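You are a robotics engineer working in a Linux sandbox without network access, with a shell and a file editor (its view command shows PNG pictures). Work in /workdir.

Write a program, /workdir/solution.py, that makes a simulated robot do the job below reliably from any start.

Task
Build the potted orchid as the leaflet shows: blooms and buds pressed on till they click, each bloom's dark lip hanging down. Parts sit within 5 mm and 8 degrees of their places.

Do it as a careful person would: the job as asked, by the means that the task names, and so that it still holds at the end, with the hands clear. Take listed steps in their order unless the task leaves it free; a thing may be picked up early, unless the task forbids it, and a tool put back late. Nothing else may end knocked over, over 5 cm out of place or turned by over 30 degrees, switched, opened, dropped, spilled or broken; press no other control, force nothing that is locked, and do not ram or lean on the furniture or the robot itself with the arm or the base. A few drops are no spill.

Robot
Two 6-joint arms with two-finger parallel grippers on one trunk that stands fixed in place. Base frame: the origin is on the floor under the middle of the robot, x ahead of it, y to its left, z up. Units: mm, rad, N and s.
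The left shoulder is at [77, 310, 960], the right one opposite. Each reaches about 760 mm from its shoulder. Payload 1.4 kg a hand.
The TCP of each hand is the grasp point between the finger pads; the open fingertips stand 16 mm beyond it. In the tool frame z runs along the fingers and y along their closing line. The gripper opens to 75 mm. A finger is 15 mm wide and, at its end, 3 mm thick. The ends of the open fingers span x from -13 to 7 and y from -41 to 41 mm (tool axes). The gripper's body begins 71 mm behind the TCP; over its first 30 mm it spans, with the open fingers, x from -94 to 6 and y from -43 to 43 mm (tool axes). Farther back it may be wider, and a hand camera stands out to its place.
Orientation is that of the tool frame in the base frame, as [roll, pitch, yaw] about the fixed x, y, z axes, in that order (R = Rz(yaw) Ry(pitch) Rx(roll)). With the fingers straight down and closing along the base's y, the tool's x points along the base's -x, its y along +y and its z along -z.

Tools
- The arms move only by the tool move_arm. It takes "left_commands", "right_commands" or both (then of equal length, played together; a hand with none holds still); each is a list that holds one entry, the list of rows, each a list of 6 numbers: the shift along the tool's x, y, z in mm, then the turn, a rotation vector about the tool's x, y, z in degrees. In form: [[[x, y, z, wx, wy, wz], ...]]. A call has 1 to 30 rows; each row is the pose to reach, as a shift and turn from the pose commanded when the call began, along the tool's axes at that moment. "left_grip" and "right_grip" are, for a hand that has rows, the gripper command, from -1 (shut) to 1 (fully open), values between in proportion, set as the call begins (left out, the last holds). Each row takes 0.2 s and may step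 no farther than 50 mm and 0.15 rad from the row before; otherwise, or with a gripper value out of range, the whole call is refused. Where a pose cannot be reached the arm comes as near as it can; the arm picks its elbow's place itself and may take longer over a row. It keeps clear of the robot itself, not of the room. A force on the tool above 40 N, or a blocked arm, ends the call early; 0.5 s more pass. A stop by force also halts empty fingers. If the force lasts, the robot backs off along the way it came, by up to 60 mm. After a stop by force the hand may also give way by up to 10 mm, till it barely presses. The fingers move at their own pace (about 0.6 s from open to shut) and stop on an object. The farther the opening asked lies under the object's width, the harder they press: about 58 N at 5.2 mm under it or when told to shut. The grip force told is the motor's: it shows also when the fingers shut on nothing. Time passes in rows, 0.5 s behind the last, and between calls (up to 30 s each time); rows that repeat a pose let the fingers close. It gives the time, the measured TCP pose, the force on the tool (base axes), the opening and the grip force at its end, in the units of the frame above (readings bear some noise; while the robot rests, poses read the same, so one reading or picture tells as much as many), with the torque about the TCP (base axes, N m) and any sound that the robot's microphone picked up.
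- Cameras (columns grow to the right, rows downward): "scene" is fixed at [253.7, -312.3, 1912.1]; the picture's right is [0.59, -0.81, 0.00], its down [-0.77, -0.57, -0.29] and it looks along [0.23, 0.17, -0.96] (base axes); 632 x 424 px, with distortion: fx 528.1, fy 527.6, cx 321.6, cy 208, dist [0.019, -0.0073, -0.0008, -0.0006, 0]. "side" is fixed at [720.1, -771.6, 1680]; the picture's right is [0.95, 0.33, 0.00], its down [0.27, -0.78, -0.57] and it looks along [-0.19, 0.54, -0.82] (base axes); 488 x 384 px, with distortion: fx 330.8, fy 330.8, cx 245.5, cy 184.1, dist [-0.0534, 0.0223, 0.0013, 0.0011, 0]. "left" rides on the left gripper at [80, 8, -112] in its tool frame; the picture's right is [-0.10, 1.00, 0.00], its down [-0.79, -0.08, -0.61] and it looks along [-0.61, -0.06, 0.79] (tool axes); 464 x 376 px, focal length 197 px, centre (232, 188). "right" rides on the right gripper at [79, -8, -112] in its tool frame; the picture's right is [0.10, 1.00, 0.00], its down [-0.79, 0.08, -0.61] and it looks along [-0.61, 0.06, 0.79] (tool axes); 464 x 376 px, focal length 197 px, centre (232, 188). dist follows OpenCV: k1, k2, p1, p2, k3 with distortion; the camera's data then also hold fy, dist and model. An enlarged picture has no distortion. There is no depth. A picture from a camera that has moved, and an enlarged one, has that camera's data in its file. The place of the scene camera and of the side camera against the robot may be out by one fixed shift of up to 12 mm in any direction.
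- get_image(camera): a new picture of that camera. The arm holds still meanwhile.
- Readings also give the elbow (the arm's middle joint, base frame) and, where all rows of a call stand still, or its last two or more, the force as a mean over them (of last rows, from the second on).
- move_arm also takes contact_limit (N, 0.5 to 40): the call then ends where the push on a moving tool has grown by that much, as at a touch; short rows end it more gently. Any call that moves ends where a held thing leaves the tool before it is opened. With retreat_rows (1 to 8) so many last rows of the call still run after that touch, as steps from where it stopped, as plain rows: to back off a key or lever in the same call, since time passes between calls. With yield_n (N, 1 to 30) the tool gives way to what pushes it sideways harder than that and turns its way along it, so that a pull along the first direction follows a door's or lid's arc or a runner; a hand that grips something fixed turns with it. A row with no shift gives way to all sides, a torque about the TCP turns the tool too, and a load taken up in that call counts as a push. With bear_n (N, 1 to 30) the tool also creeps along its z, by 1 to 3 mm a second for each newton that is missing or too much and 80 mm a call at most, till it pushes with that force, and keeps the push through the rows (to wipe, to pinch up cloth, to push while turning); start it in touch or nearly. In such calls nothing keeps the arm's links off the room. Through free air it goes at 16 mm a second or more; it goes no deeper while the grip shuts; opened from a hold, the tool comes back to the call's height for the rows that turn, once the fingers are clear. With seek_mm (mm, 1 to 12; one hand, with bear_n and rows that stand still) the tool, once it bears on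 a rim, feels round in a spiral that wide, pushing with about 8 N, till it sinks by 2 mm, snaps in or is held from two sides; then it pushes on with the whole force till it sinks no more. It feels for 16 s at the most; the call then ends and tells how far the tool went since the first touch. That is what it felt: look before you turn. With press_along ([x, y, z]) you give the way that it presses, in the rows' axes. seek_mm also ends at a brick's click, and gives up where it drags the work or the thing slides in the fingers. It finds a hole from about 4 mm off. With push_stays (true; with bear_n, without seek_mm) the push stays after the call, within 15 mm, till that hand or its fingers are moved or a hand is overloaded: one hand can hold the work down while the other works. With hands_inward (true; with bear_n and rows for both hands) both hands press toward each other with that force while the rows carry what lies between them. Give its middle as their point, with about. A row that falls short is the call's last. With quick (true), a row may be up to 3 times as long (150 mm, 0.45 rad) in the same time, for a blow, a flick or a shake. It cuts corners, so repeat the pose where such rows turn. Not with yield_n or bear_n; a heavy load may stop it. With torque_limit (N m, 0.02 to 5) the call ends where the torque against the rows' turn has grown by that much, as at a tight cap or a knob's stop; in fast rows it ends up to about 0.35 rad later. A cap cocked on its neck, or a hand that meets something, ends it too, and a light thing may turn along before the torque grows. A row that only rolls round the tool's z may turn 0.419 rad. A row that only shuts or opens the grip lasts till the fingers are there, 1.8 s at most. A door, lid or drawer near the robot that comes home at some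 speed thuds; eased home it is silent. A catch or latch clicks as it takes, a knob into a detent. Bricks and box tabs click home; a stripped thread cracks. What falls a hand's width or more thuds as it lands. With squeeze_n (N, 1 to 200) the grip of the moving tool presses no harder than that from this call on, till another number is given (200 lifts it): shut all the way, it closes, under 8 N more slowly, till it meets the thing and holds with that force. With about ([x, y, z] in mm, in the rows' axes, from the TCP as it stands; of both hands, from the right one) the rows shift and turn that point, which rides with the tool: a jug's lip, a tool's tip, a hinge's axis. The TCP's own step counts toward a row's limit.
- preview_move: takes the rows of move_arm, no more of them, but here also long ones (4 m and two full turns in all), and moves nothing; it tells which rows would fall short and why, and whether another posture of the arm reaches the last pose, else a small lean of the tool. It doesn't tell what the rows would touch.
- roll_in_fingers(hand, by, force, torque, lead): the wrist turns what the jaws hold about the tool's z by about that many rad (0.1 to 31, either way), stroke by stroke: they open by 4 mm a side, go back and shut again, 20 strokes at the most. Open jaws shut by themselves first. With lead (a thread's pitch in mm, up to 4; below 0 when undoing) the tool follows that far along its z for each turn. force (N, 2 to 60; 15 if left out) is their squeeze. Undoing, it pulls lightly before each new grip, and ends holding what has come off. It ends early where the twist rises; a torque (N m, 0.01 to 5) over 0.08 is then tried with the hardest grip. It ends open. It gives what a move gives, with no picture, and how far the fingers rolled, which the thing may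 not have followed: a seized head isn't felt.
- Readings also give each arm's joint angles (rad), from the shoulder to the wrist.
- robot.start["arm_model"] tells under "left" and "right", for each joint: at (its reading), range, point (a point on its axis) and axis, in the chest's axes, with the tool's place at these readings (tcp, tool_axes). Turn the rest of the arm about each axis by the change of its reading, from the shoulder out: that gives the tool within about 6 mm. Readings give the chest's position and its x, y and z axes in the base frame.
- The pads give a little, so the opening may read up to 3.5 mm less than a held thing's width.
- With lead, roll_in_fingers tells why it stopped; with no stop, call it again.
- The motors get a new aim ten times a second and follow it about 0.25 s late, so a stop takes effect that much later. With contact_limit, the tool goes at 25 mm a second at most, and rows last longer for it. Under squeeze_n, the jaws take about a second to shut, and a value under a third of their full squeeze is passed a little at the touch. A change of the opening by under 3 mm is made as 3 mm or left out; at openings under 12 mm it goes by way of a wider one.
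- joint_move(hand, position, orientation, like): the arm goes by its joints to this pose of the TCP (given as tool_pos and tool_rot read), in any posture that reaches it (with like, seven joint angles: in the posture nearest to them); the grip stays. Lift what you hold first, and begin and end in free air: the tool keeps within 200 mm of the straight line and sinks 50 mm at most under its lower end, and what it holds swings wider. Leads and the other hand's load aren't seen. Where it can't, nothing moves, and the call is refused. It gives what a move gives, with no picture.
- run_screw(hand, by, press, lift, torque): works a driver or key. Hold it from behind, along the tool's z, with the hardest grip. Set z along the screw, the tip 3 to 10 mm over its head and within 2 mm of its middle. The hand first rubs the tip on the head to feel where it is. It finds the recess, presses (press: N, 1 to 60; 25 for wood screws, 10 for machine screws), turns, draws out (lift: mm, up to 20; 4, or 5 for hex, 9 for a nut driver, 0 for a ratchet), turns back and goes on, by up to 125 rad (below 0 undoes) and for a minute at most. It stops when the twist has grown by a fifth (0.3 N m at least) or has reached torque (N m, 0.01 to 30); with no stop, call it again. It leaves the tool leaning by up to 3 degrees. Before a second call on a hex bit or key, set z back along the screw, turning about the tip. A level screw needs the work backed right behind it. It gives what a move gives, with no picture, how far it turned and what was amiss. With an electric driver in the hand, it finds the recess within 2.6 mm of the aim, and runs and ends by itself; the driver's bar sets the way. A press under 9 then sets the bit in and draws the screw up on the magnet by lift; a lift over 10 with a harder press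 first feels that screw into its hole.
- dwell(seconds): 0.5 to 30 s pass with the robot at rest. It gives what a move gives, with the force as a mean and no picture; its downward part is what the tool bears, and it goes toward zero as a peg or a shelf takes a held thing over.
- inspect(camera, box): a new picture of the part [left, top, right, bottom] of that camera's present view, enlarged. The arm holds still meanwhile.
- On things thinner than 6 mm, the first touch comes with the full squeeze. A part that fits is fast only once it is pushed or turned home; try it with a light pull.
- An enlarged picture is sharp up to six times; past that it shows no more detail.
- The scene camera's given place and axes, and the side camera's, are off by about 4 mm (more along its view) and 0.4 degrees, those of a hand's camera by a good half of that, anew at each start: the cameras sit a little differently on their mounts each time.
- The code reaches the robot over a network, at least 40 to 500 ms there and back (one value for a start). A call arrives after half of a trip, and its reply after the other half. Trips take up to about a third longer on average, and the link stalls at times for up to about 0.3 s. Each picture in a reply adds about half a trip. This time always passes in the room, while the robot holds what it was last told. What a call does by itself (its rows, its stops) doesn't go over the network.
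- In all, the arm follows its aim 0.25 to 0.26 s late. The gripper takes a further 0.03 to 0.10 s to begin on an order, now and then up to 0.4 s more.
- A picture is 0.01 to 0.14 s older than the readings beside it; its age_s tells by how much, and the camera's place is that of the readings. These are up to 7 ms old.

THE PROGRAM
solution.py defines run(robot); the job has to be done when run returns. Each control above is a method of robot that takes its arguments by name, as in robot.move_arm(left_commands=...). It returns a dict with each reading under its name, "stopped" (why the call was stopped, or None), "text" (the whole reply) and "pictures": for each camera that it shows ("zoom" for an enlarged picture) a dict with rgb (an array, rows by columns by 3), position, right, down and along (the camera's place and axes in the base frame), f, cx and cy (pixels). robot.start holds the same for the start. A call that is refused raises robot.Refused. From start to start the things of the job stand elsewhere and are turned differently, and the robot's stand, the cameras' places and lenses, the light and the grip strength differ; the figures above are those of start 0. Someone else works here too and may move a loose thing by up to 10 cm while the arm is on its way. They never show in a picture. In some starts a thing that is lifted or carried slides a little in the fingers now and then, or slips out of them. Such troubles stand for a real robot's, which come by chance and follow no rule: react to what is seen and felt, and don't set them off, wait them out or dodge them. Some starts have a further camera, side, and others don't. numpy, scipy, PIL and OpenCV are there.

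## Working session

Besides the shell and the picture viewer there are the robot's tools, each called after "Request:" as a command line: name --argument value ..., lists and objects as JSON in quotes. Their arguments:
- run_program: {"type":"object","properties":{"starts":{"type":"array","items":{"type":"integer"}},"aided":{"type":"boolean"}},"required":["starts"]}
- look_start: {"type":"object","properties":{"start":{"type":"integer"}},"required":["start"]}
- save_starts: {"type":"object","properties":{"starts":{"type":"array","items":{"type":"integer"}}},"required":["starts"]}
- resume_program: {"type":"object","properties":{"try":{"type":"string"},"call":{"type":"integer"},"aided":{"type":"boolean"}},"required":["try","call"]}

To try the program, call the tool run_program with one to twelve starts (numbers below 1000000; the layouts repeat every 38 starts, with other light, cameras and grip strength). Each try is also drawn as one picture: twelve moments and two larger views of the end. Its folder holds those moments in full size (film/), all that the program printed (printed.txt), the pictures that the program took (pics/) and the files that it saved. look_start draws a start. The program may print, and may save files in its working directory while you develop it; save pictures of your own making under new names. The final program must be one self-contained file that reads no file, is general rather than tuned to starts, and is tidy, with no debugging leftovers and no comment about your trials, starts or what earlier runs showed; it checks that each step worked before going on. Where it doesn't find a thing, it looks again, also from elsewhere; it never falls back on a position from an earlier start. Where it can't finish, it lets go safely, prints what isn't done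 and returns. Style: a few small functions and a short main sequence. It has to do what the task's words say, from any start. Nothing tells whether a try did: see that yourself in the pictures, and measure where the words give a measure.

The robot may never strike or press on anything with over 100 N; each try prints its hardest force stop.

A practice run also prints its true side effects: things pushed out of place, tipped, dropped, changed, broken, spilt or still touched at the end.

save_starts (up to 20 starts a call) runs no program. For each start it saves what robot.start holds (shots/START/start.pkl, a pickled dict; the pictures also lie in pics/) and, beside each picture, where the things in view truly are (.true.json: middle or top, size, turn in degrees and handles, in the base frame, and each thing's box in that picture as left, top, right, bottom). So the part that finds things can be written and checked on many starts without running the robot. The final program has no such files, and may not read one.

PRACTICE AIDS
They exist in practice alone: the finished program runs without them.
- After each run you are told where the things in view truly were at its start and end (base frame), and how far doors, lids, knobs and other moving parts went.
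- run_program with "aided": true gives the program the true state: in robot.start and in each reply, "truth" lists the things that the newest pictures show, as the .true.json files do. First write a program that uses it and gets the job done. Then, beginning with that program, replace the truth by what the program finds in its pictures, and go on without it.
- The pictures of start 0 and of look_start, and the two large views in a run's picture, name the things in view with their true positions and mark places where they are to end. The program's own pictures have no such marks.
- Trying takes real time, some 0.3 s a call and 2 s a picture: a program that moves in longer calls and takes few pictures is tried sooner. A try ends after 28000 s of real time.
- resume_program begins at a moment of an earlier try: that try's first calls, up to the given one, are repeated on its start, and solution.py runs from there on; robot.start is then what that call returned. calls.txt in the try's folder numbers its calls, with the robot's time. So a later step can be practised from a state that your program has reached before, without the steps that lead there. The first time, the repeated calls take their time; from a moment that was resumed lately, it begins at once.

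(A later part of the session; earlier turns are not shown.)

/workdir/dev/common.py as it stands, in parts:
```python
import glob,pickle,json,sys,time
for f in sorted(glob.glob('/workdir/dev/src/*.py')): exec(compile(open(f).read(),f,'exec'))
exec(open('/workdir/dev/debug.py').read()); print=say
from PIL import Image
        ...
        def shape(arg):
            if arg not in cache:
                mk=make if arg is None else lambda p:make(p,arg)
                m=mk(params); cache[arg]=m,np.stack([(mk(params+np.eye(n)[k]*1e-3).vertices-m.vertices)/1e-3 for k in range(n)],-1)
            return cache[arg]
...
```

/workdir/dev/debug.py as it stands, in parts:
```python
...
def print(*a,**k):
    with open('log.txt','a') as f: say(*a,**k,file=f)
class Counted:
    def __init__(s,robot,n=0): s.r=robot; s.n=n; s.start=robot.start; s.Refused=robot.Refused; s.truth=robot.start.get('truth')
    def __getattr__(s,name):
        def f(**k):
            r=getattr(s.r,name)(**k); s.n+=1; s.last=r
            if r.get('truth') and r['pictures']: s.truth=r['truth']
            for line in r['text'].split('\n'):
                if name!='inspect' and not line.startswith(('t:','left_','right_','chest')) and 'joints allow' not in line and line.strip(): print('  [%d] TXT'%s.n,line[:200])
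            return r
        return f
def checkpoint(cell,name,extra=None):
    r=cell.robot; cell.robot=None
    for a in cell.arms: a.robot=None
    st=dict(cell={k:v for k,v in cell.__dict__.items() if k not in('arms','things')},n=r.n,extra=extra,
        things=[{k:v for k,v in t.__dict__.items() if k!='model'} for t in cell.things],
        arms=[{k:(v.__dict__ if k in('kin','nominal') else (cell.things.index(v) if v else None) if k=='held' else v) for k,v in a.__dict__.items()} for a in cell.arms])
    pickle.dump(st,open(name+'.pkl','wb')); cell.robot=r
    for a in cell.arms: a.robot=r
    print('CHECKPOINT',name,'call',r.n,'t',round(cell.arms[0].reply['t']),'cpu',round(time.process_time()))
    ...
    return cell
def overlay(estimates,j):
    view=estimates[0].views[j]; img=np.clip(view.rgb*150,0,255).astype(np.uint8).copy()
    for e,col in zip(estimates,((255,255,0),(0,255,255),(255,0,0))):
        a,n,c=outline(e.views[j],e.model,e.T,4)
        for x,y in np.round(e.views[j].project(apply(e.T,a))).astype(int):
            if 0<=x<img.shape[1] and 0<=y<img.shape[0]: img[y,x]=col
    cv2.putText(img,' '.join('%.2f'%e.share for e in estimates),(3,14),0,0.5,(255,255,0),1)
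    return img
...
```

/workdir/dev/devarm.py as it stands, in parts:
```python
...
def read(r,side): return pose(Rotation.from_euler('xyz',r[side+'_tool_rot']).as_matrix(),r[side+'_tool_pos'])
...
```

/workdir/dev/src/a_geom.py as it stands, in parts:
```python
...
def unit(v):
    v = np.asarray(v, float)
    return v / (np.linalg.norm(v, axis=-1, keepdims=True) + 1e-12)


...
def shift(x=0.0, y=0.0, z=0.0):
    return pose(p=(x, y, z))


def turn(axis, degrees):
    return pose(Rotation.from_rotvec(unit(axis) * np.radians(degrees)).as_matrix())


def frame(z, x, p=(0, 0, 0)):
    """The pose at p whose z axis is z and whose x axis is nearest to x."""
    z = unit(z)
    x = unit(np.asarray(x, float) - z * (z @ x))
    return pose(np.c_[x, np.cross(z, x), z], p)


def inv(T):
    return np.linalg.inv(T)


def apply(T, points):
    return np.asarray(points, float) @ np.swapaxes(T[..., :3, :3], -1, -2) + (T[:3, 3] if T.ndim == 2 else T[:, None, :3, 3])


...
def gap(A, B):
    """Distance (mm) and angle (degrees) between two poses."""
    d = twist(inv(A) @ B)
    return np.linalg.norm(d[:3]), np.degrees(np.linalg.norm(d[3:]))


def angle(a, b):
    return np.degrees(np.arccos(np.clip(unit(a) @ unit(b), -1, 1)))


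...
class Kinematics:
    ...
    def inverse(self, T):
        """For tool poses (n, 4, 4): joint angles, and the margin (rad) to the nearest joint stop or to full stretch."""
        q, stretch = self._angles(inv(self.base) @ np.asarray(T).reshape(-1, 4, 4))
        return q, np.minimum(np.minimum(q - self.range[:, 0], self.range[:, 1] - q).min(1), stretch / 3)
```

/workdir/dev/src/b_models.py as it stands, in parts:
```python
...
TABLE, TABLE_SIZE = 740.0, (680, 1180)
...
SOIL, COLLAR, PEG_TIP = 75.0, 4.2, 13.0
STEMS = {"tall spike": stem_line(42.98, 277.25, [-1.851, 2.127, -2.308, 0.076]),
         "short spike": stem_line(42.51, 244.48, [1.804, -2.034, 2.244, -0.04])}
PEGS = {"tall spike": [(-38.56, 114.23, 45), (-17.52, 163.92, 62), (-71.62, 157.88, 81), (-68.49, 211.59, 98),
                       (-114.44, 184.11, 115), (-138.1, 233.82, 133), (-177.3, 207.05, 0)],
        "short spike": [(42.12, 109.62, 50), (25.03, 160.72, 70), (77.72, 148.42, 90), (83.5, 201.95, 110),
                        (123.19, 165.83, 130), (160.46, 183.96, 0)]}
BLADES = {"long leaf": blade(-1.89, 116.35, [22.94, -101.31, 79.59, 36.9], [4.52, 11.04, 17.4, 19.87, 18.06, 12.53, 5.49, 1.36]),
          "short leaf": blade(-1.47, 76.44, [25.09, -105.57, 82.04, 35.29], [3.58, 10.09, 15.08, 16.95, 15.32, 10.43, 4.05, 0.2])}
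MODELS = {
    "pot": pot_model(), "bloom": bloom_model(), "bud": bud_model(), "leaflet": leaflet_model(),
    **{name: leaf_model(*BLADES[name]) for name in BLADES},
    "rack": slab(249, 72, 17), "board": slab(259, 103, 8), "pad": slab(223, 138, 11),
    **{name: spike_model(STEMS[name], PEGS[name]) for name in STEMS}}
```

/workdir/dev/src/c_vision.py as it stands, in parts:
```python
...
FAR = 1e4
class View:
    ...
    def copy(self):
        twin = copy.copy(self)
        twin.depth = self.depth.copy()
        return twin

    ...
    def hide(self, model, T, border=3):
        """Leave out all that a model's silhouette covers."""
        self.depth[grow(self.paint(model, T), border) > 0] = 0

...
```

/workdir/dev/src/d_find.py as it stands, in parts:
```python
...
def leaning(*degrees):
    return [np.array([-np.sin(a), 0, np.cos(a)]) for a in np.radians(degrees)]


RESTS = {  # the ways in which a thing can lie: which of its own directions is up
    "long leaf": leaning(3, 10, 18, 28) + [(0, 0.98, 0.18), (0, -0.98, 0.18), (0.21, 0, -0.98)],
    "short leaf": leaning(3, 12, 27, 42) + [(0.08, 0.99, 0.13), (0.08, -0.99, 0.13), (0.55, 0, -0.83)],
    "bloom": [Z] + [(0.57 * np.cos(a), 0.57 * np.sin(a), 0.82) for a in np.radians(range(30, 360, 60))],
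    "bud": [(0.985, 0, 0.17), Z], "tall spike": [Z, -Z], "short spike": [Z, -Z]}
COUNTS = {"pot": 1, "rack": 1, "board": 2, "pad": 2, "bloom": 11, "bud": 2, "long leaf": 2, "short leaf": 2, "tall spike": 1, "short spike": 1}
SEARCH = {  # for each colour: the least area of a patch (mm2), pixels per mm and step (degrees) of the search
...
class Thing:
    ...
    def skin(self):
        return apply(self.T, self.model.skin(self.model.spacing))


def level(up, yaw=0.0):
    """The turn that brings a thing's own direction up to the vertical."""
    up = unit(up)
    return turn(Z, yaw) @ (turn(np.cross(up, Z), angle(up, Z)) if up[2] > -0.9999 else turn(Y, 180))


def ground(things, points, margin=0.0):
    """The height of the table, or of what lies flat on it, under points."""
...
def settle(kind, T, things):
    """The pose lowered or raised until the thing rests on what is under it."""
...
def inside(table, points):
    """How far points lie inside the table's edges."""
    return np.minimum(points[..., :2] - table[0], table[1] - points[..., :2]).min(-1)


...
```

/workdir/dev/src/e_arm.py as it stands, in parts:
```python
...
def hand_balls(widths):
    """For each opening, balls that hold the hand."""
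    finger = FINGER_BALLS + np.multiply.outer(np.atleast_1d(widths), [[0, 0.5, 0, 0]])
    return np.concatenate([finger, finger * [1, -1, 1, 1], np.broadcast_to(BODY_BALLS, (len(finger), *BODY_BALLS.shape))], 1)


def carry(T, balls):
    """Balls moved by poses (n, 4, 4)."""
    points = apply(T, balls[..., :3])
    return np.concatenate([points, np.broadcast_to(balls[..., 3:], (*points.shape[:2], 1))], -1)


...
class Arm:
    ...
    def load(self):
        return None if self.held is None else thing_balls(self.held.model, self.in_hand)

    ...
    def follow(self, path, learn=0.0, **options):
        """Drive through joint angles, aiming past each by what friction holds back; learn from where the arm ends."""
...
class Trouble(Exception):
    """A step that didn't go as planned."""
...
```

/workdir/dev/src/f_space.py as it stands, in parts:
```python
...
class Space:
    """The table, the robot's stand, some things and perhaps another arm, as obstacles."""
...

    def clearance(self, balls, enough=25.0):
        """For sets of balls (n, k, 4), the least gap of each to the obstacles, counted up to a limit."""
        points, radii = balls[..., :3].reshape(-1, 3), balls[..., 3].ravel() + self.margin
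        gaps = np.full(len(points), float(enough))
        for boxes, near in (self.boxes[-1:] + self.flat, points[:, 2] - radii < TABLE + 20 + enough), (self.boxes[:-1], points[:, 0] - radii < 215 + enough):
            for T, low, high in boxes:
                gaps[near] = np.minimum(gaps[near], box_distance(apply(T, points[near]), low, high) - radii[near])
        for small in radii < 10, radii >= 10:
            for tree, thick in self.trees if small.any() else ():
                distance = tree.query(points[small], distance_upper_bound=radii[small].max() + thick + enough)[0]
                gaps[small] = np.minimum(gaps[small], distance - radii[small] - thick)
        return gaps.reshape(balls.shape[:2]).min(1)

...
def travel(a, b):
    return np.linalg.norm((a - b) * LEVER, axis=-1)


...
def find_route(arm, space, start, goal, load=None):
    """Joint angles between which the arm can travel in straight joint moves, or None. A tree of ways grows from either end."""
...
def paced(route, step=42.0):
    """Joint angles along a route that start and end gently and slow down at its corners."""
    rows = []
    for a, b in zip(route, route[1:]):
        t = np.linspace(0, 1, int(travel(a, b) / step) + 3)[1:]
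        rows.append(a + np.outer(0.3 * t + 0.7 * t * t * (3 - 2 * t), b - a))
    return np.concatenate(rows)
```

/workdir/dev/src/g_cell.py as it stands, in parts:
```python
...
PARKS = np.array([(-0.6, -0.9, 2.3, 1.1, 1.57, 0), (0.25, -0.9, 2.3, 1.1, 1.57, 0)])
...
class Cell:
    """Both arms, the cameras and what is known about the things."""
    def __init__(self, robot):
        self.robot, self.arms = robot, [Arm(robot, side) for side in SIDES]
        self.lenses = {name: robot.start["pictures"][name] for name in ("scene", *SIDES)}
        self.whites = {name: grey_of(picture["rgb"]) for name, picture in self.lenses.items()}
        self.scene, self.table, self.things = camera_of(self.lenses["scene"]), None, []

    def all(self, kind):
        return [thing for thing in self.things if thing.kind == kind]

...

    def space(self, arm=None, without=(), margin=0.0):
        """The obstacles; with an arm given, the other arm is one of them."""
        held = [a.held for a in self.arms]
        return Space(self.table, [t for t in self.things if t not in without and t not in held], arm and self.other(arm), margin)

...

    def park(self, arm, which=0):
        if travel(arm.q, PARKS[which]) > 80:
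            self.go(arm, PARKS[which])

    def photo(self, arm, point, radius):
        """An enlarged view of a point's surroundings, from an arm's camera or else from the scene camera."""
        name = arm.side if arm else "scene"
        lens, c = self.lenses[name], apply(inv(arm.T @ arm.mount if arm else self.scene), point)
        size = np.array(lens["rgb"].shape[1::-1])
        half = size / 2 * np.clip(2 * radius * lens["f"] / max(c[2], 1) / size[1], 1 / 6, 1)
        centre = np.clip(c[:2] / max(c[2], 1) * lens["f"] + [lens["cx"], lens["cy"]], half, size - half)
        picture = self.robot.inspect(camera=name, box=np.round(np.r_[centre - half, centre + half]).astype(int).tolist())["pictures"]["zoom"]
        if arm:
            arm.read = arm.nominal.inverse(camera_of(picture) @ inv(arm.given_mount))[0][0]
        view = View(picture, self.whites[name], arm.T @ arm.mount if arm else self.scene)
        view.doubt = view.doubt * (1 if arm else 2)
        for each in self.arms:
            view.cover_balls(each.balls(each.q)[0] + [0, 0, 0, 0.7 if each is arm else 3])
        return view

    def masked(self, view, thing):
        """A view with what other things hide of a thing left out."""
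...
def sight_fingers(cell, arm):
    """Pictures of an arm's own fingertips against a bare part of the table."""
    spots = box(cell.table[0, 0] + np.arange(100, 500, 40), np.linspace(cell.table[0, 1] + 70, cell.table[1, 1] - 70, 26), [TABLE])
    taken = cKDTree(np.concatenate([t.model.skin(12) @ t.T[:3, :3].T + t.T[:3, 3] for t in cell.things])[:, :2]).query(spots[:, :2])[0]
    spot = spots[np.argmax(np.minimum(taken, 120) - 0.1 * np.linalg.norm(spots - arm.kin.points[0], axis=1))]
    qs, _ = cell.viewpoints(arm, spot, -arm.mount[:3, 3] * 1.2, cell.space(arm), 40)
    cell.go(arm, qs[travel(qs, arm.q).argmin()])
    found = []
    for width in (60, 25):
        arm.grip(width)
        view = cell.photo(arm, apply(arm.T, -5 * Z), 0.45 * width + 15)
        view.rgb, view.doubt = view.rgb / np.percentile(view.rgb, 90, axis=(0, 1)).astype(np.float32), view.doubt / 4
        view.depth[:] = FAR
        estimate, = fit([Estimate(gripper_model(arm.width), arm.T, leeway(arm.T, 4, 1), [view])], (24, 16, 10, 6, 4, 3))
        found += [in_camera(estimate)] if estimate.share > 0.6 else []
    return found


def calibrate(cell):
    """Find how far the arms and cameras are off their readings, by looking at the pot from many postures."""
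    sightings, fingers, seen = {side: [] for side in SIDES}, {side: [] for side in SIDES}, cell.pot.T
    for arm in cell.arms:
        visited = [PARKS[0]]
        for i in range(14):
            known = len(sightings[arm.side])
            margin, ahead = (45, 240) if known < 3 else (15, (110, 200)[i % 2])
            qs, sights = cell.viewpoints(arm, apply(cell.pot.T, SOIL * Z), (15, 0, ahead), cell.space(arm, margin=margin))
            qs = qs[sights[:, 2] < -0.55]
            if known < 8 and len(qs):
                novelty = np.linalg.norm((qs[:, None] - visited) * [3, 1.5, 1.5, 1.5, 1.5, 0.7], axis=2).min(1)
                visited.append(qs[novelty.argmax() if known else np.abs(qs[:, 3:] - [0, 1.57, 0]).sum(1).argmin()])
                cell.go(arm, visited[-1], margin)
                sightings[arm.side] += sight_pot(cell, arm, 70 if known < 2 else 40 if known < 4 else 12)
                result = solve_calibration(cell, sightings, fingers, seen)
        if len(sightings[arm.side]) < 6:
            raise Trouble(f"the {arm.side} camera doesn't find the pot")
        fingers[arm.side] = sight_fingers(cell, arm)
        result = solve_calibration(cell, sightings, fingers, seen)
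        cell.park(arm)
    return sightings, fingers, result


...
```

View /workdir/pics/a.png

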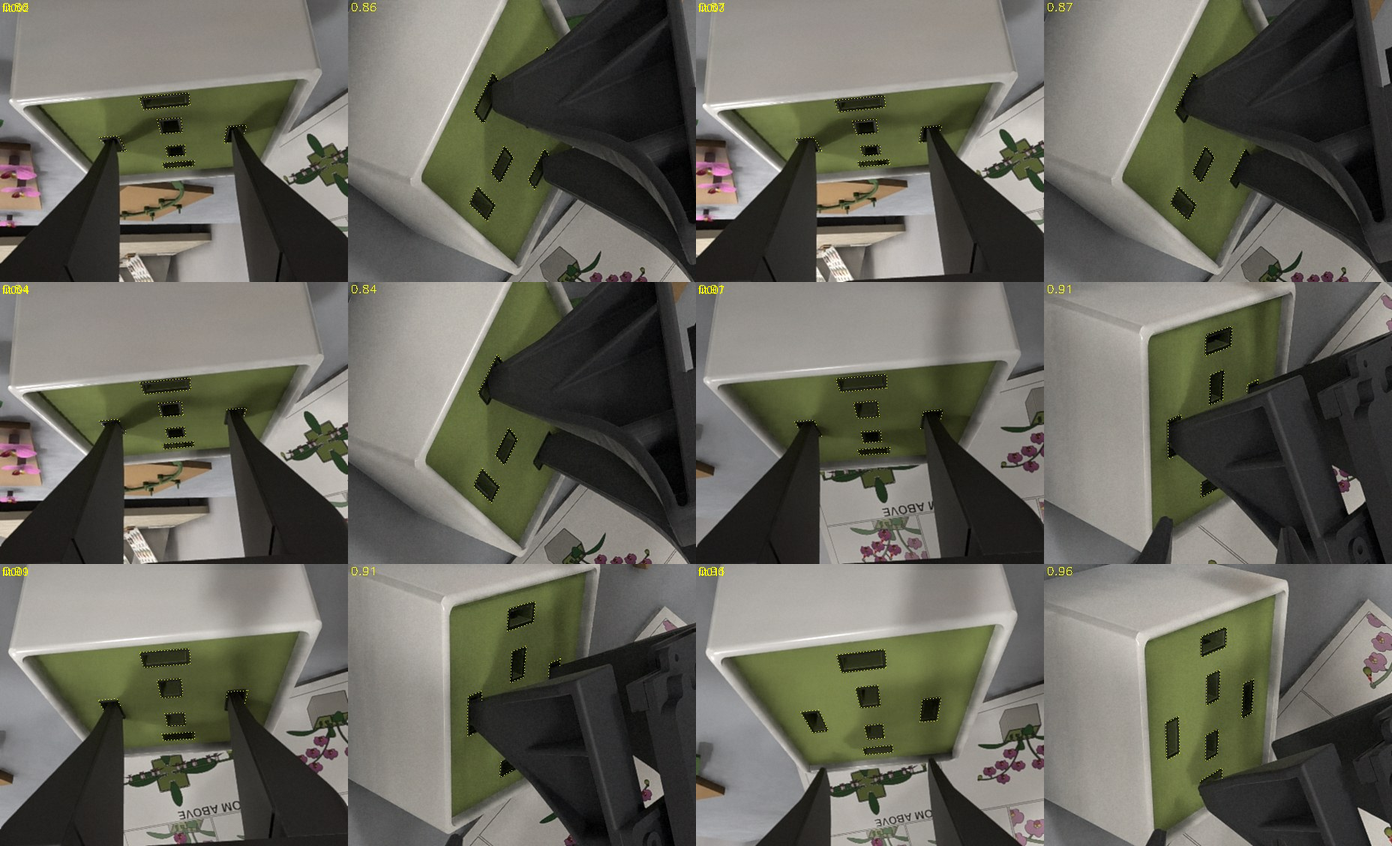

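```bash
cd /workdir; cat > dev/src/h_plan.py <<'E'


# ---------------------------------------------------------------- where the parts belong

class Seat:
    """A part's pose in the part that takes it. It goes in by depth against that part's z; the hand may leave it short by slack."""

    def __init__(self, kind, base, T, depth, slack):
        self.kind, self.base, self.T, self.depth, self.slack = kind, base, T, depth, slack
        self.variants = np.array([T @ turn(Z, roll) for roll in range(0, 360, 20 if kind == "bud" else 360)])

    def offset(self, thing, base):
        """How far a thing is out of this seat: across (mm), along (mm) and in angle (degrees)."""
        T = inv(base.T) @ thing.T
        miss = T[:3, 3] - self.T[:3, 3]
        return np.hypot(*miss[:2]), miss[2], angle(T[:3, 2], Z) if self.kind == "bud" else gap(T, self.T)[1]


def leaflet_steps():
    """The seats in the leaflet's order: long leaves, short leaves, then each spike with its blooms and its bud."""
    floor = shift(z=SOIL - SLOT_DEPTH)
    seats = [Seat(kind, "pot", floor @ turn(Z, heading) @ shift(out), SLOT_DEPTH, 14)
             for kind, heading, out in (("long leaf", 90, 34), ("long leaf", -90, 34), ("short leaf", 0, 28), ("short leaf", 180, 28))]
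    for spike, y in ("tall spike", 14), ("short spike", -14):
        seats.append(Seat(spike, "pot", floor @ frame(-X, -Y, y * Y), SLOT_DEPTH, 3))
        seats += [Seat("bloom" if root else "bud", spike, shift(x, y, COLLAR), PEG_TIP - COLLAR, 4.2) for x, y, root in PEGS[spike]]
    return seats


SLOT_DEPTH = 35.0
SEATS = leaflet_steps()


def finished_plant(T):
    """All parts as they will stand when the pot is at T."""
    parts = [Thing("pot", T)]
    for seat in SEATS:
        parts.append(Thing(seat.kind, seat.T, next(part for part in parts if part.kind == seat.base)))
    return parts


# ---------------------------------------------------------------- choosing grasps

BACK_OFF = 40.0  # mm from which the fingers come straight to a grasp
LIFT = 35.0 * Z
HOVER = 20.0  # mm short of its hole at which a part is first looked at


def grip_sites(kind):
    """Where the fingers can hold a thing: middle, closing direction, width, and how much less it is liked."""
    if kind == "bloom":
        return [((0, 0, 13.5), (np.cos(a), np.sin(a), 0), 44.5, 0) for a in np.radians(range(0, 180, 10))]
    if kind == "bud":
        rolled = [(np.sin(a), np.cos(a), 0) for a in np.radians([0, 15, -15, 30, -30])]
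        return [((0, 0, z), y, width, cost + abs(y[0])) for y in rolled for z, width, cost in ((17, 15.4, 0), (7, 10, 0.3))]
    if "leaf" in kind:
        rib, normal, half = BLADES[kind]
        return ([((0, 0, 33), Y, 14, 0), ((0, 0, 31), X, 5, 0.3)] + [(rib[i], Y, 2 * half[i], 0.5) for i in (5, 6, 7)]
                + [(rib[i] + Y * side * (half[i] - 8), normal[i], 2.5, 0.4 + i / 20) for i in (3, 5, 7) for side in (1, -1)])
    stem, sites = STEMS[kind], [((0, 39, 0), X, 10, 0.5)]
    for i in range(8, 130, 6):
        across = np.cross(unit(stem[i + 1] - stem[i - 1]), Z)
        sites += [(stem[i], across * np.cos(a) + Z * np.sin(a), 6, abs(i - 45) / 60 + abs(a)) for a in np.radians([0, 20, -20, 40, -40])]
    return sites


class Grasps:
    """Tool poses in a thing's frame that hold it, with the fingers' width, their opening before and after, and a cost."""

    def __init__(self, kind):
        rows = [(frame(y, X if abs(y[0]) < 0.9 else Z, c) @ turn(Z, a) @ turn(X, flip) @ shift(-1.5, 0, -depth), w, cost + (depth > 8) * 0.3)
                for c, y, w, cost in grip_sites(kind) for a in range(0, 360, 10) for flip in (90, -90) for depth in (11.5, 7)]
        T, width, cost = (np.array(v) for v in zip(*rows))
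        tree, keep = cKDTree(MODELS[kind].skin(1.2)), np.arange(len(rows))
        for back, wider, least in (0, 1, -0.6), (0, 15, 2.5), (12, 15, 2.5), (25, 15, 2.5):
            balls = carry(T[keep] @ shift(z=-back), hand_balls(width[keep] + wider))
            clear = np.ones(len(keep), bool)
            for group in balls[0, :, 3] < 5, balls[0, :, 3] >= 5:
                part = balls[clear][:, group]
                clear[clear] = (tree.query(part[..., :3], distance_upper_bound=part[..., 3].max() + 3)[0] - part[..., 3]).min(1) > least
            keep = keep[clear]
        self.T, self.width, self.cost = T[keep], width[keep], cost[keep]
        self.opening, self.release = self.width + 15, np.maximum(self.width + 9, 14)
        if kind == "bloom":
            self.cost += np.arccos(-self.T[:, 2, 2].clip(-1, 1))


grasps_of = functools.lru_cache(None)(Grasps)


def strain(arm, poses):
    """For tool poses: a cost for being near the end of the arm's reach, infinite beyond."""
    margin = arm.kin.inverse(poses)[1].reshape(poses.shape[:-2])
    return np.where(margin > 0.06, 4 * np.maximum(0.3 - margin, 0), np.inf)


def crowding(arm, space, poses, openings, away):
    """For tool poses from which the hand must be able to back off and to move by a vector: a cost, infinite where it can't."""
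    cost, left = np.zeros(len(poses)), np.arange(len(poses))
    for move, back, least in (0 * away, 0, 0.3), (0 * away, BACK_OFF, 5), (away, 0, 2), (0 * away, 18, 1.5), (away / 2, 0, 1):
        if len(left):
            room = space.room(arm, shift(*move) @ poses[left] @ shift(z=-back), openings[left], enough=least + 4)
            cost[left] += np.where(room > least, (least + 4 - room) / 8, np.inf)
            left = left[room > least]
    return cost


def rank(arm, space, cost, stations, wanted=1):
    """Costs of options that each take the hand to some stations (poses, openings, way out), the cheapest few at least."""
    cost = cost + sum(strain(arm, poses) for poses, _, _ in stations)
    order, total = np.argsort(cost, kind="stable")[:np.isfinite(cost).sum()], np.full(len(cost), np.inf)
    for i in range(0, len(order), 100):
        part = order[i:i + 100]
        if (total < cost[part[0]] + 0.4).sum() >= wanted:
            break
        total[part] = cost[part]
        for poses, openings, away in stations:
            part = part[np.isfinite(total[part])]
            total[part] += crowding(arm, space, poses[part], np.broadcast_to(openings, len(cost))[part], away)
    return total


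class Goal:
    """Poses, any of which will do, at which the hand is to leave a thing, and the way from which it comes there."""

    def __init__(self, poses, away):
        self.poses, self.away = np.reshape(poses, (-1, 4, 4)), away


def seat_goal(seat, base):
    short = seat.slack / 2
    return Goal(base.T @ shift(z=short) @ seat.variants, base.T[:3, 2] * (seat.depth - short + HOVER))


def rank_grasps(arm, space, kind, start=None, goal=None, wanted=1):
    """For each grasp, the cost of taking a thing at one pose and of leaving it at a goal; either may be left out."""
    grasps, n = grasps_of(kind), len(goal.poses) if goal else 1
    k = np.tile(np.arange(len(grasps.T)), n)
    stations = [] if start is None else [(start @ grasps.T[k], grasps.opening[k], LIFT)]
    stations += [((goal.poses[:, None] @ grasps.T).reshape(-1, 4, 4), grasps.release[k], goal.away)] if goal else []
    return rank(arm, space, grasps.cost[k], stations, wanted).reshape(n, -1).min(0)


def best_grasp(cell, thing, goal, arms=None):
    """Cost, arm and number of the best grasp that takes a thing to a goal."""
    space = cell.space(without=[thing])
    costs = [(rank_grasps(arm, space, thing.kind, thing.T, goal), arm) for arm in arms or cell.arms]
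    return min(((cost.min(), arm, cost.argmin()) for cost, arm in costs), key=lambda option: option[0])


def resting_places(cell, thing, shunned, rng):
    """Poses in which a thing could be laid down clear of all else, of the boards and of some shunned points."""
    others = [t for t in cell.things if t is not thing and t.kind != "pad"]
    tree = cKDTree(np.concatenate([t.skin for t in others if t.kind != "leaflet"] + [shunned])[:, :2])
    paper = cKDTree(cell.all("leaflet")[0].skin)
    up, low, high = LAID[thing.kind], cell.table[0] + 40, (700, cell.table[1, 1] - 40)
    poses = np.array([shift(*rng.uniform(low, high), 0) @ level(up, rng.uniform(0, 360)) @ shift(*-thing.model.middle) for _ in range(6000)])
    points = apply(poses, thing.model.skin(9))
    points[..., 2] += TABLE - points[..., 2].min()
    heights = ground(cell.things, points, 6) - ground(cell.things, points, -6)
    free = (inside(cell.table, points).min(1) > 25) & ((heights.max(1) == 0) | ("spike" in thing.kind))
    free[free] = tree.query(points[free][..., :2], distance_upper_bound=20)[0].min(1) > 18
    free[free] = paper.query(points[free], distance_upper_bound=50)[0].min(1) > 45
    return np.array([settle(thing.kind, T, cell.things) for T in poses[free][:1200]]).reshape(-1, 4, 4)


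def handiness(arm, places, kind, costs, rng):
    """For resting poses of one tilt: how well an arm gets there with some of the grasps that have a finite cost (0: not at all)."""
    grasps, which = grasps_of(kind), np.flatnonzero(np.isfinite(costs))
    poses = places[0] @ grasps.T[which]
    balls = carry(poses, hand_balls(grasps.opening[which]))
    which = which[(balls[..., 2] - balls[..., 3]).min(1, initial=FAR) > apply(places[0], MODELS[kind].vertices)[:, 2].min() + 0.5]
    if not len(which):
        return np.zeros(len(places))
    which = which[np.argsort(costs[which] + rng.exponential(0.7, len(which)))[:70]]
    return np.exp(-costs[which] - 2 * strain(arm, places[:, None] @ grasps.T[which])).sum(1)


def find_stopover(cell, thing, goal, shunned=np.zeros((0, 3)), future=()):
    """A place to lay a thing down, from which it can go on to a goal, or at least is easier to take. future: parts to come."""
    rng, kind = np.random.default_rng(cell.stopovers), thing.kind
    cell.stopovers += 1
    places = resting_places(cell, thing, np.concatenate([shunned] + [part.skin for part in future]), rng)
    if not len(places):
        raise Trouble(f"there is no room to lay down a {kind}")
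    now, later = cell.space(without=[thing]), cell.space(without=[thing], more=future)
    there = sum(handiness(arm, places, kind, rank_grasps(arm, now, kind, start=thing.T, wanted=300), rng) for arm in cell.arms)
    handy = sum(handiness(arm, places, kind, grasps_of(kind).cost, rng) for arm in cell.arms)
    onward = sum(handiness(arm, places, kind, rank_grasps(arm, now, kind, goal=goal, wanted=300), rng) for arm in cell.arms) if goal else handy
    for aim, merit in (goal, onward), (None, handy):
        score = np.minimum(there, 0.3) * np.sqrt(merit)
        for T in places[np.argsort(-score)[:min(15, (score > 0).sum())]]:
            if (np.isfinite(best_grasp(cell, thing, Goal(T, LIFT))[0])
                    and any(np.isfinite(rank_grasps(arm, later, kind, T, aim).min()) for arm in cell.arms)):
                return T
    raise Trouble(f"no hand gets hold of a {kind}")


def pinch_poses():
    """Tool poses, in a seated bloom's frame, with one finger before its face and one behind the peg; and their costs."""
    rows = [(frame(Z, X, 19 * Z) @ turn(Z, heading) @ turn(X, 90 + tilt) @ shift(0, -11, tilt / 5 - 9) @ turn(Z, flip) @ shift(-1.5), tilt / 8)
            for heading in range(0, 360, 5) for flip in (0, 180) for tilt in (0, 5, 10)]
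    return (np.array(v) for v in zip(*rows))


PINCHES, PINCH_COSTS = pinch_poses()


def rank_pinches(cell, arm, thing, T):
    """Poses for pinching a bloom or bud onto its peg, where it will sit at T; the opening for it, and their costs."""
    height = thing.model.vertices[:, 2].max()
    poses, width = T @ shift(z=(height - 21) / 2) @ PINCHES, height + COLLAR + 3
    shut = Space(cell.table, [t for t in cell.things if t.parent and t is not thing]).clearance(carry(poses, hand_balls(width + 1)), 1)
    cost = PINCH_COSTS + np.where(shut > -1.2, np.maximum(-shut, 0), np.inf)
    return poses, width + 22, rank(arm, cell.space(), cost, [(poses, width + 22, 0 * Z)])
E
python - <<'E'
def sub(f,a,b,n=1):
    s=open('/workdir/dev/src/'+f).read(); assert a in s,(f,a); open('/workdir/dev/src/'+f,'w').write(s.replace(a,b) if n==0 else s.replace(a,b,n))
sub('d_find.py','COUNTS = {','''LAID = {"long leaf": leaning(18)[0], "short leaf": leaning(27)[0], **{kind: RESTS[kind][0] for kind in ("bloom", "bud", *STEMS)}}
COUNTS = {''')
s=open('/workdir/dev/src/g_cell.py').read()
a=s.index('    def space(self'); b=s.index('    def park(self')
s=s[:a]+'''    def space(self, without=(), more=(), balls=None, margin=0.0):
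        """The obstacles that no hand holds."""
        left_out = [arm.held for arm in self.arms] + list(without)
        return Space(self.table, [t for t in self.things if t not in left_out] + list(more), balls, margin)

    def around(self, arm, margin=0.0, *coming):
        """The obstacles for an arm, among them the other arm where it is and at joint angles that it is going to have."""
        other = self.other(arm)
        return self.space(balls=np.concatenate(other.balls(np.array([other.q, *coming]), load=other.load)), margin=margin)

    def go(self, arm, q, margin=0.0, yields=True):
        """Travel to joint angles, around whatever is in the way; the other arm makes room if it may."""
        other = self.other(arm)
        yields = yields and travel(other.q, PARKS[0]) > 80
        if yields and Space(self.table, [], other.balls(other.q)[0]).clearance(arm.balls(q, load=arm.load), 60, False)[0] < 60:
            self.park(other)
        route = find_route(arm, self.around(arm, margin), q, 15)
        if route is None and yields:
            self.park(other)
        if route is None:
            route = find_route(arm, self.around(arm, margin), q, 300)
        if route is None:
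            raise Trouble(f"the {arm.side} arm has no free way")
        arm.follow(paced(route), 0.2)

'''+s[b:]
s=s.replace("self.go(arm, PARKS[which])","self.go(arm, PARKS[which], yields=False)").replace("None, []\n","None, []\n        self.stopovers = 0\n")
s=s.replace("cell.space(arm), 40)","cell.around(arm), 40)").replace("cell.space(arm, margin=margin)","cell.around(arm, margin)")
s=s.replace("inv(arm.T @ arm.mount if arm else self.scene)","inv(arm.eye if arm else self.scene)").replace("arm.T @ arm.mount if arm else self.scene)\n        view.doubt","arm.eye if arm else self.scene)\n        view.doubt")
s=s.replace("""else 3])
        return view""","""else 3])
        if arm:
            view.hide(PALM, arm.T)
        return view""")
open('/workdir/dev/src/g_cell.py','w').write(s)
sub('f_space.py','''    def clearance(self, balls, enough=25.0):''','''    def clearance(self, balls, enough=25.0, furniture=True):''')
sub('f_space.py','''            for T, low, high in boxes:''','''            for T, low, high in boxes if furniture else ():''')
# debug pickling
s=open('/workdir/dev/debug.py').read()
a=s.index('def checkpoint'); b=s.index('def overlay')
s=s[:a]+'''class _P(pickle.Pickler):
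    def persistent_id(s,o):
        if isinstance(o,type) and globals().get(o.__name__) is o and not o.__module__.startswith(('scipy','numpy','PIL')): return ('c',o.__name__)
        if isinstance(o,Counted): return ('r',0)
        if isinstance(o,Model):
            for k,m in MODELS.items():
                if m is o: return ('m',k)
        if isinstance(o,Seat): return ('s',SEATS.index(o))
def checkpoint(cell,name,extra=None):
    cell.extra=extra; cell.n=cell.robot.n
    with open(name+'.pkl','wb') as f: _P(f).dump(cell)
    print('CHECKPOINT',name,'call',cell.n,'t',round(cell.robot.last['t']),'cpu',round(time.process_time()),'real',round(time.time()-T00))
T00=time.time()
def restore(path,robot=None):
    r=robot and Counted(robot)
    class U(pickle.Unpickler):
        def persistent_load(s,p): return globals()[p[1]] if p[0]=='c' else r if p[0]=='r' else MODELS[p[1]] if p[0]=='m' else SEATS[p[1]]
    cell=U(open(path,'rb')).load()
    if r: r.n=cell.n
    return cell
'''+s[b:]
s=s.replace("s.n+=1; s.last=r","s.n+=1; s.last=r if 't' in r and name!='inspect' else s.last").replace("s.truth=robot.start.get('truth')","s.truth=robot.start.get('truth'); s.last=robot.start")
open('/workdir/dev/debug.py','w').write(s)
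E
cat > dev/off.py <<'E'
exec(open('/workdir/dev/common.py').read())
class FakeRobot:
    def __init__(s,n): s.start=pickle.load(open(f'/workdir/shots/{n}/start.pkl','rb'))
def offline(n):
    cell=Cell(FakeRobot(n)); L,cell.table=pickle.load(open(f'/workdir/dev/layout{n}.pkl','rb')); cell.things=[Thing(k,T) for k,T in L]
    for a in cell.arms: a.read=a.goal=PARKS[0].copy()
    return cell
E
cat > dev/f6.py <<'E'
exec(open('/workdir/dev/off.py').read())
cell=offline(2); base=[t for t in cell.things if t.kind=='leaflet']; base[0].T=shift(760,0,TABLE)
P=PINCHES[4]; print(apply(PINCHES[0],[[1.5,13,16],[1.5,-13,16]]),apply(PINCHES[2],[[1.5,13,16],[1.5,-13,16]]))
for k in RESTS: t=time.time(); print(k,len(grasps_of(k).T),round(time.time()-t,1))
def score(x,y,yaw):
    parts=finished_plant(shift(x,y,TABLE)@turn(Z,yaw)); out=[]
    for i,p in enumerate(parts):
        if p.kind in('bloom','bud'):
            cell.things=base+parts[:i+1]; out.append(min(rank_pinches(cell,a,p,p.T)[2].min() for a in cell.arms))
    return np.array(out)
for x in (450,490,530,550):
  for y in (-30,0,30,60):
    row=[]
    for yaw in (-10,0,5,10,15):
        s=score(x,y,yaw); row.append('%4.1f(%2d) %4.1f |'%(s.max(),s.argmax(),np.minimum(s,5).mean()))
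    print(x,'%3d'%y,*row,flush=True)
E
time python dev/f6.py
```

```text
[[ 0. -7. 21.]
 [ 0. -7. -5.]] [[ 0.   -9.21 19.41]
 [ 0.   -4.7  -6.2 ]]
long leaf 836 0.7
short leaf 771 0.6
bloom 2592 0.8
bud 943 0.3
tall spike 2702 3.6
short spike 2802 3.6
450 -30  1.5( 6)  0.7 |  0.8( 7)  0.6 |  1.1(12)  0.7 |  1.7(11)  0.8 |  1.9(11)  0.9 |
450   0  1.6( 6)  0.8 |  0.9( 7)  0.6 |  1.0( 7)  0.7 |  1.4(10)  0.8 |  1.9(11)  1.0 |
450  30  1.9( 4)  0.9 |  1.3( 6)  0.8 |  1.2( 7)  0.7 |  inf( 7)  1.0 |  inf(11)  1.4 |
450  60  2.0( 4)  0.9 |  inf( 7)  1.1 |  inf( 7)  1.1 |  inf( 7)  1.0 |  inf( 7)  1.2 |
490 -30  1.8( 4)  0.9 |  1.2( 7)  0.7 |  inf( 7)  1.2 |  inf( 9)  1.7 |  inf( 9)  1.8 |
490   0  inf( 6)  1.2 |  inf( 7)  1.1 |  inf( 7)  1.1 |  inf( 9)  1.8 |  inf( 9)  2.0 |
490  30  inf( 6)  1.5 |  inf( 7)  1.1 |  inf( 7)  1.1 |  inf( 7)  1.6 |  inf( 9)  1.9 |
490  60  inf( 6)  1.6 |  inf( 7)  1.2 |  inf( 7)  1.2 |  inf( 7)  1.3 |  inf( 7)  1.8 |
530 -30  inf( 6)  1.5 |  inf( 7)  1.3 |  inf(11)  1.7 |  inf( 9)  2.1 |  inf( 9)  2.5 |
530   0  inf( 6)  1.6 |  inf( 7)  1.4 |  inf( 7)  1.8 |  inf( 9)  2.2 |  inf( 9)  2.4 |
530  30  inf( 5)  1.8 |  inf( 7)  1.5 |  inf( 7)  1.6 |  inf( 7)  1.9 |  inf( 8)  2.6 |
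530  60  inf( 5)  1.9 |  inf( 7)  1.5 |  inf( 7)  1.5 |  inf( 7)  2.1 |  inf( 8)  2.5 |
550 -30  inf( 6)  1.6 |  inf( 7)  1.6 |  inf( 9)  2.2 |  inf( 9)  2.5 |  inf( 0)  3.3 |
550   0  inf( 5)  1.9 |  inf( 7)  1.5 |  inf( 7)  2.0 |  inf( 9)  2.3 |  inf( 0)  3.0 |
550  30  inf( 5)  1.9 |  inf( 7)  1.7 |  inf( 7)  1.8 |  inf( 7)  2.6 |  inf( 0)  3.0 |
550  60  inf( 5)  2.0 |  inf( 5)  2.2 |  inf( 7)  2.1 |  inf( 0)  3.0 |  inf( 0)  2.9 |
real	4m32.046s
user	4m30.255s
sys	0m0.530s
```

```bash
cd /workdir; ls; wc -l dev/src/*.py dev/*.py; cat dev/build.sh
```

```text
__pycache__
dev
pics
runs
shots
solution.py
start0
   140 dev/src/a_geom.py
   179 dev/src/b_models.py
   283 dev/src/c_vision.py
   210 dev/src/d_find.py
   181 dev/src/e_arm.py
   119 dev/src/f_space.py
   202 dev/src/g_cell.py
   215 dev/src/h_plan.py
   122 dev/src/i_hand.py
    11 dev/an1.py
    10 dev/an2.py
     8 dev/an3.py
    28 dev/armerr.py
    57 dev/common.py
    50 dev/debug.py
    60 dev/devarm.py
    20 dev/e1.py
    34 dev/e2.py
    18 dev/e3.py
    32 dev/e4.py
    16 dev/e5.py
    39 dev/e6.py
     9 dev/e7.py
    16 dev/f1.py
     9 dev/f2.py
    28 dev/f3.py
    38 dev/f4.py
    30 dev/f5.py
    16 dev/f6.py
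    56 dev/fitbloom.py
    45 dev/fitfinger.py
    34 dev/fitleaf.py
    32 dev/fitpot.py
    11 dev/fitpot2.py
    48 dev/fitspike.py
    23 dev/hook.py
    63 dev/kin0.py
    31 dev/mock.py
    14 dev/mont.py
     7 dev/off.py
     5 dev/show.py
    13 dev/t1.py
    26 dev/t2.py
    13 dev/t3.py
     9 dev/t4.py
     4 dev/t5.py
     4 dev/t6.py
    14 dev/tr.py
    14 dev/tr2.py
    14 dev/x1.py
    23 dev/x2.py
    45 dev/x3.py
    18 dev/x4.py
    17 dev/x5.py
  2763 total
#!/bin/bash
cd /workdir; cat dev/src/*.py > solution.py
if [ -n "$1" ]; then cat dev/debug.py >> solution.py; for f in "$@"; do cat dev/$f.py >> solution.py; done; fi
python -m py_compile solution.py
```

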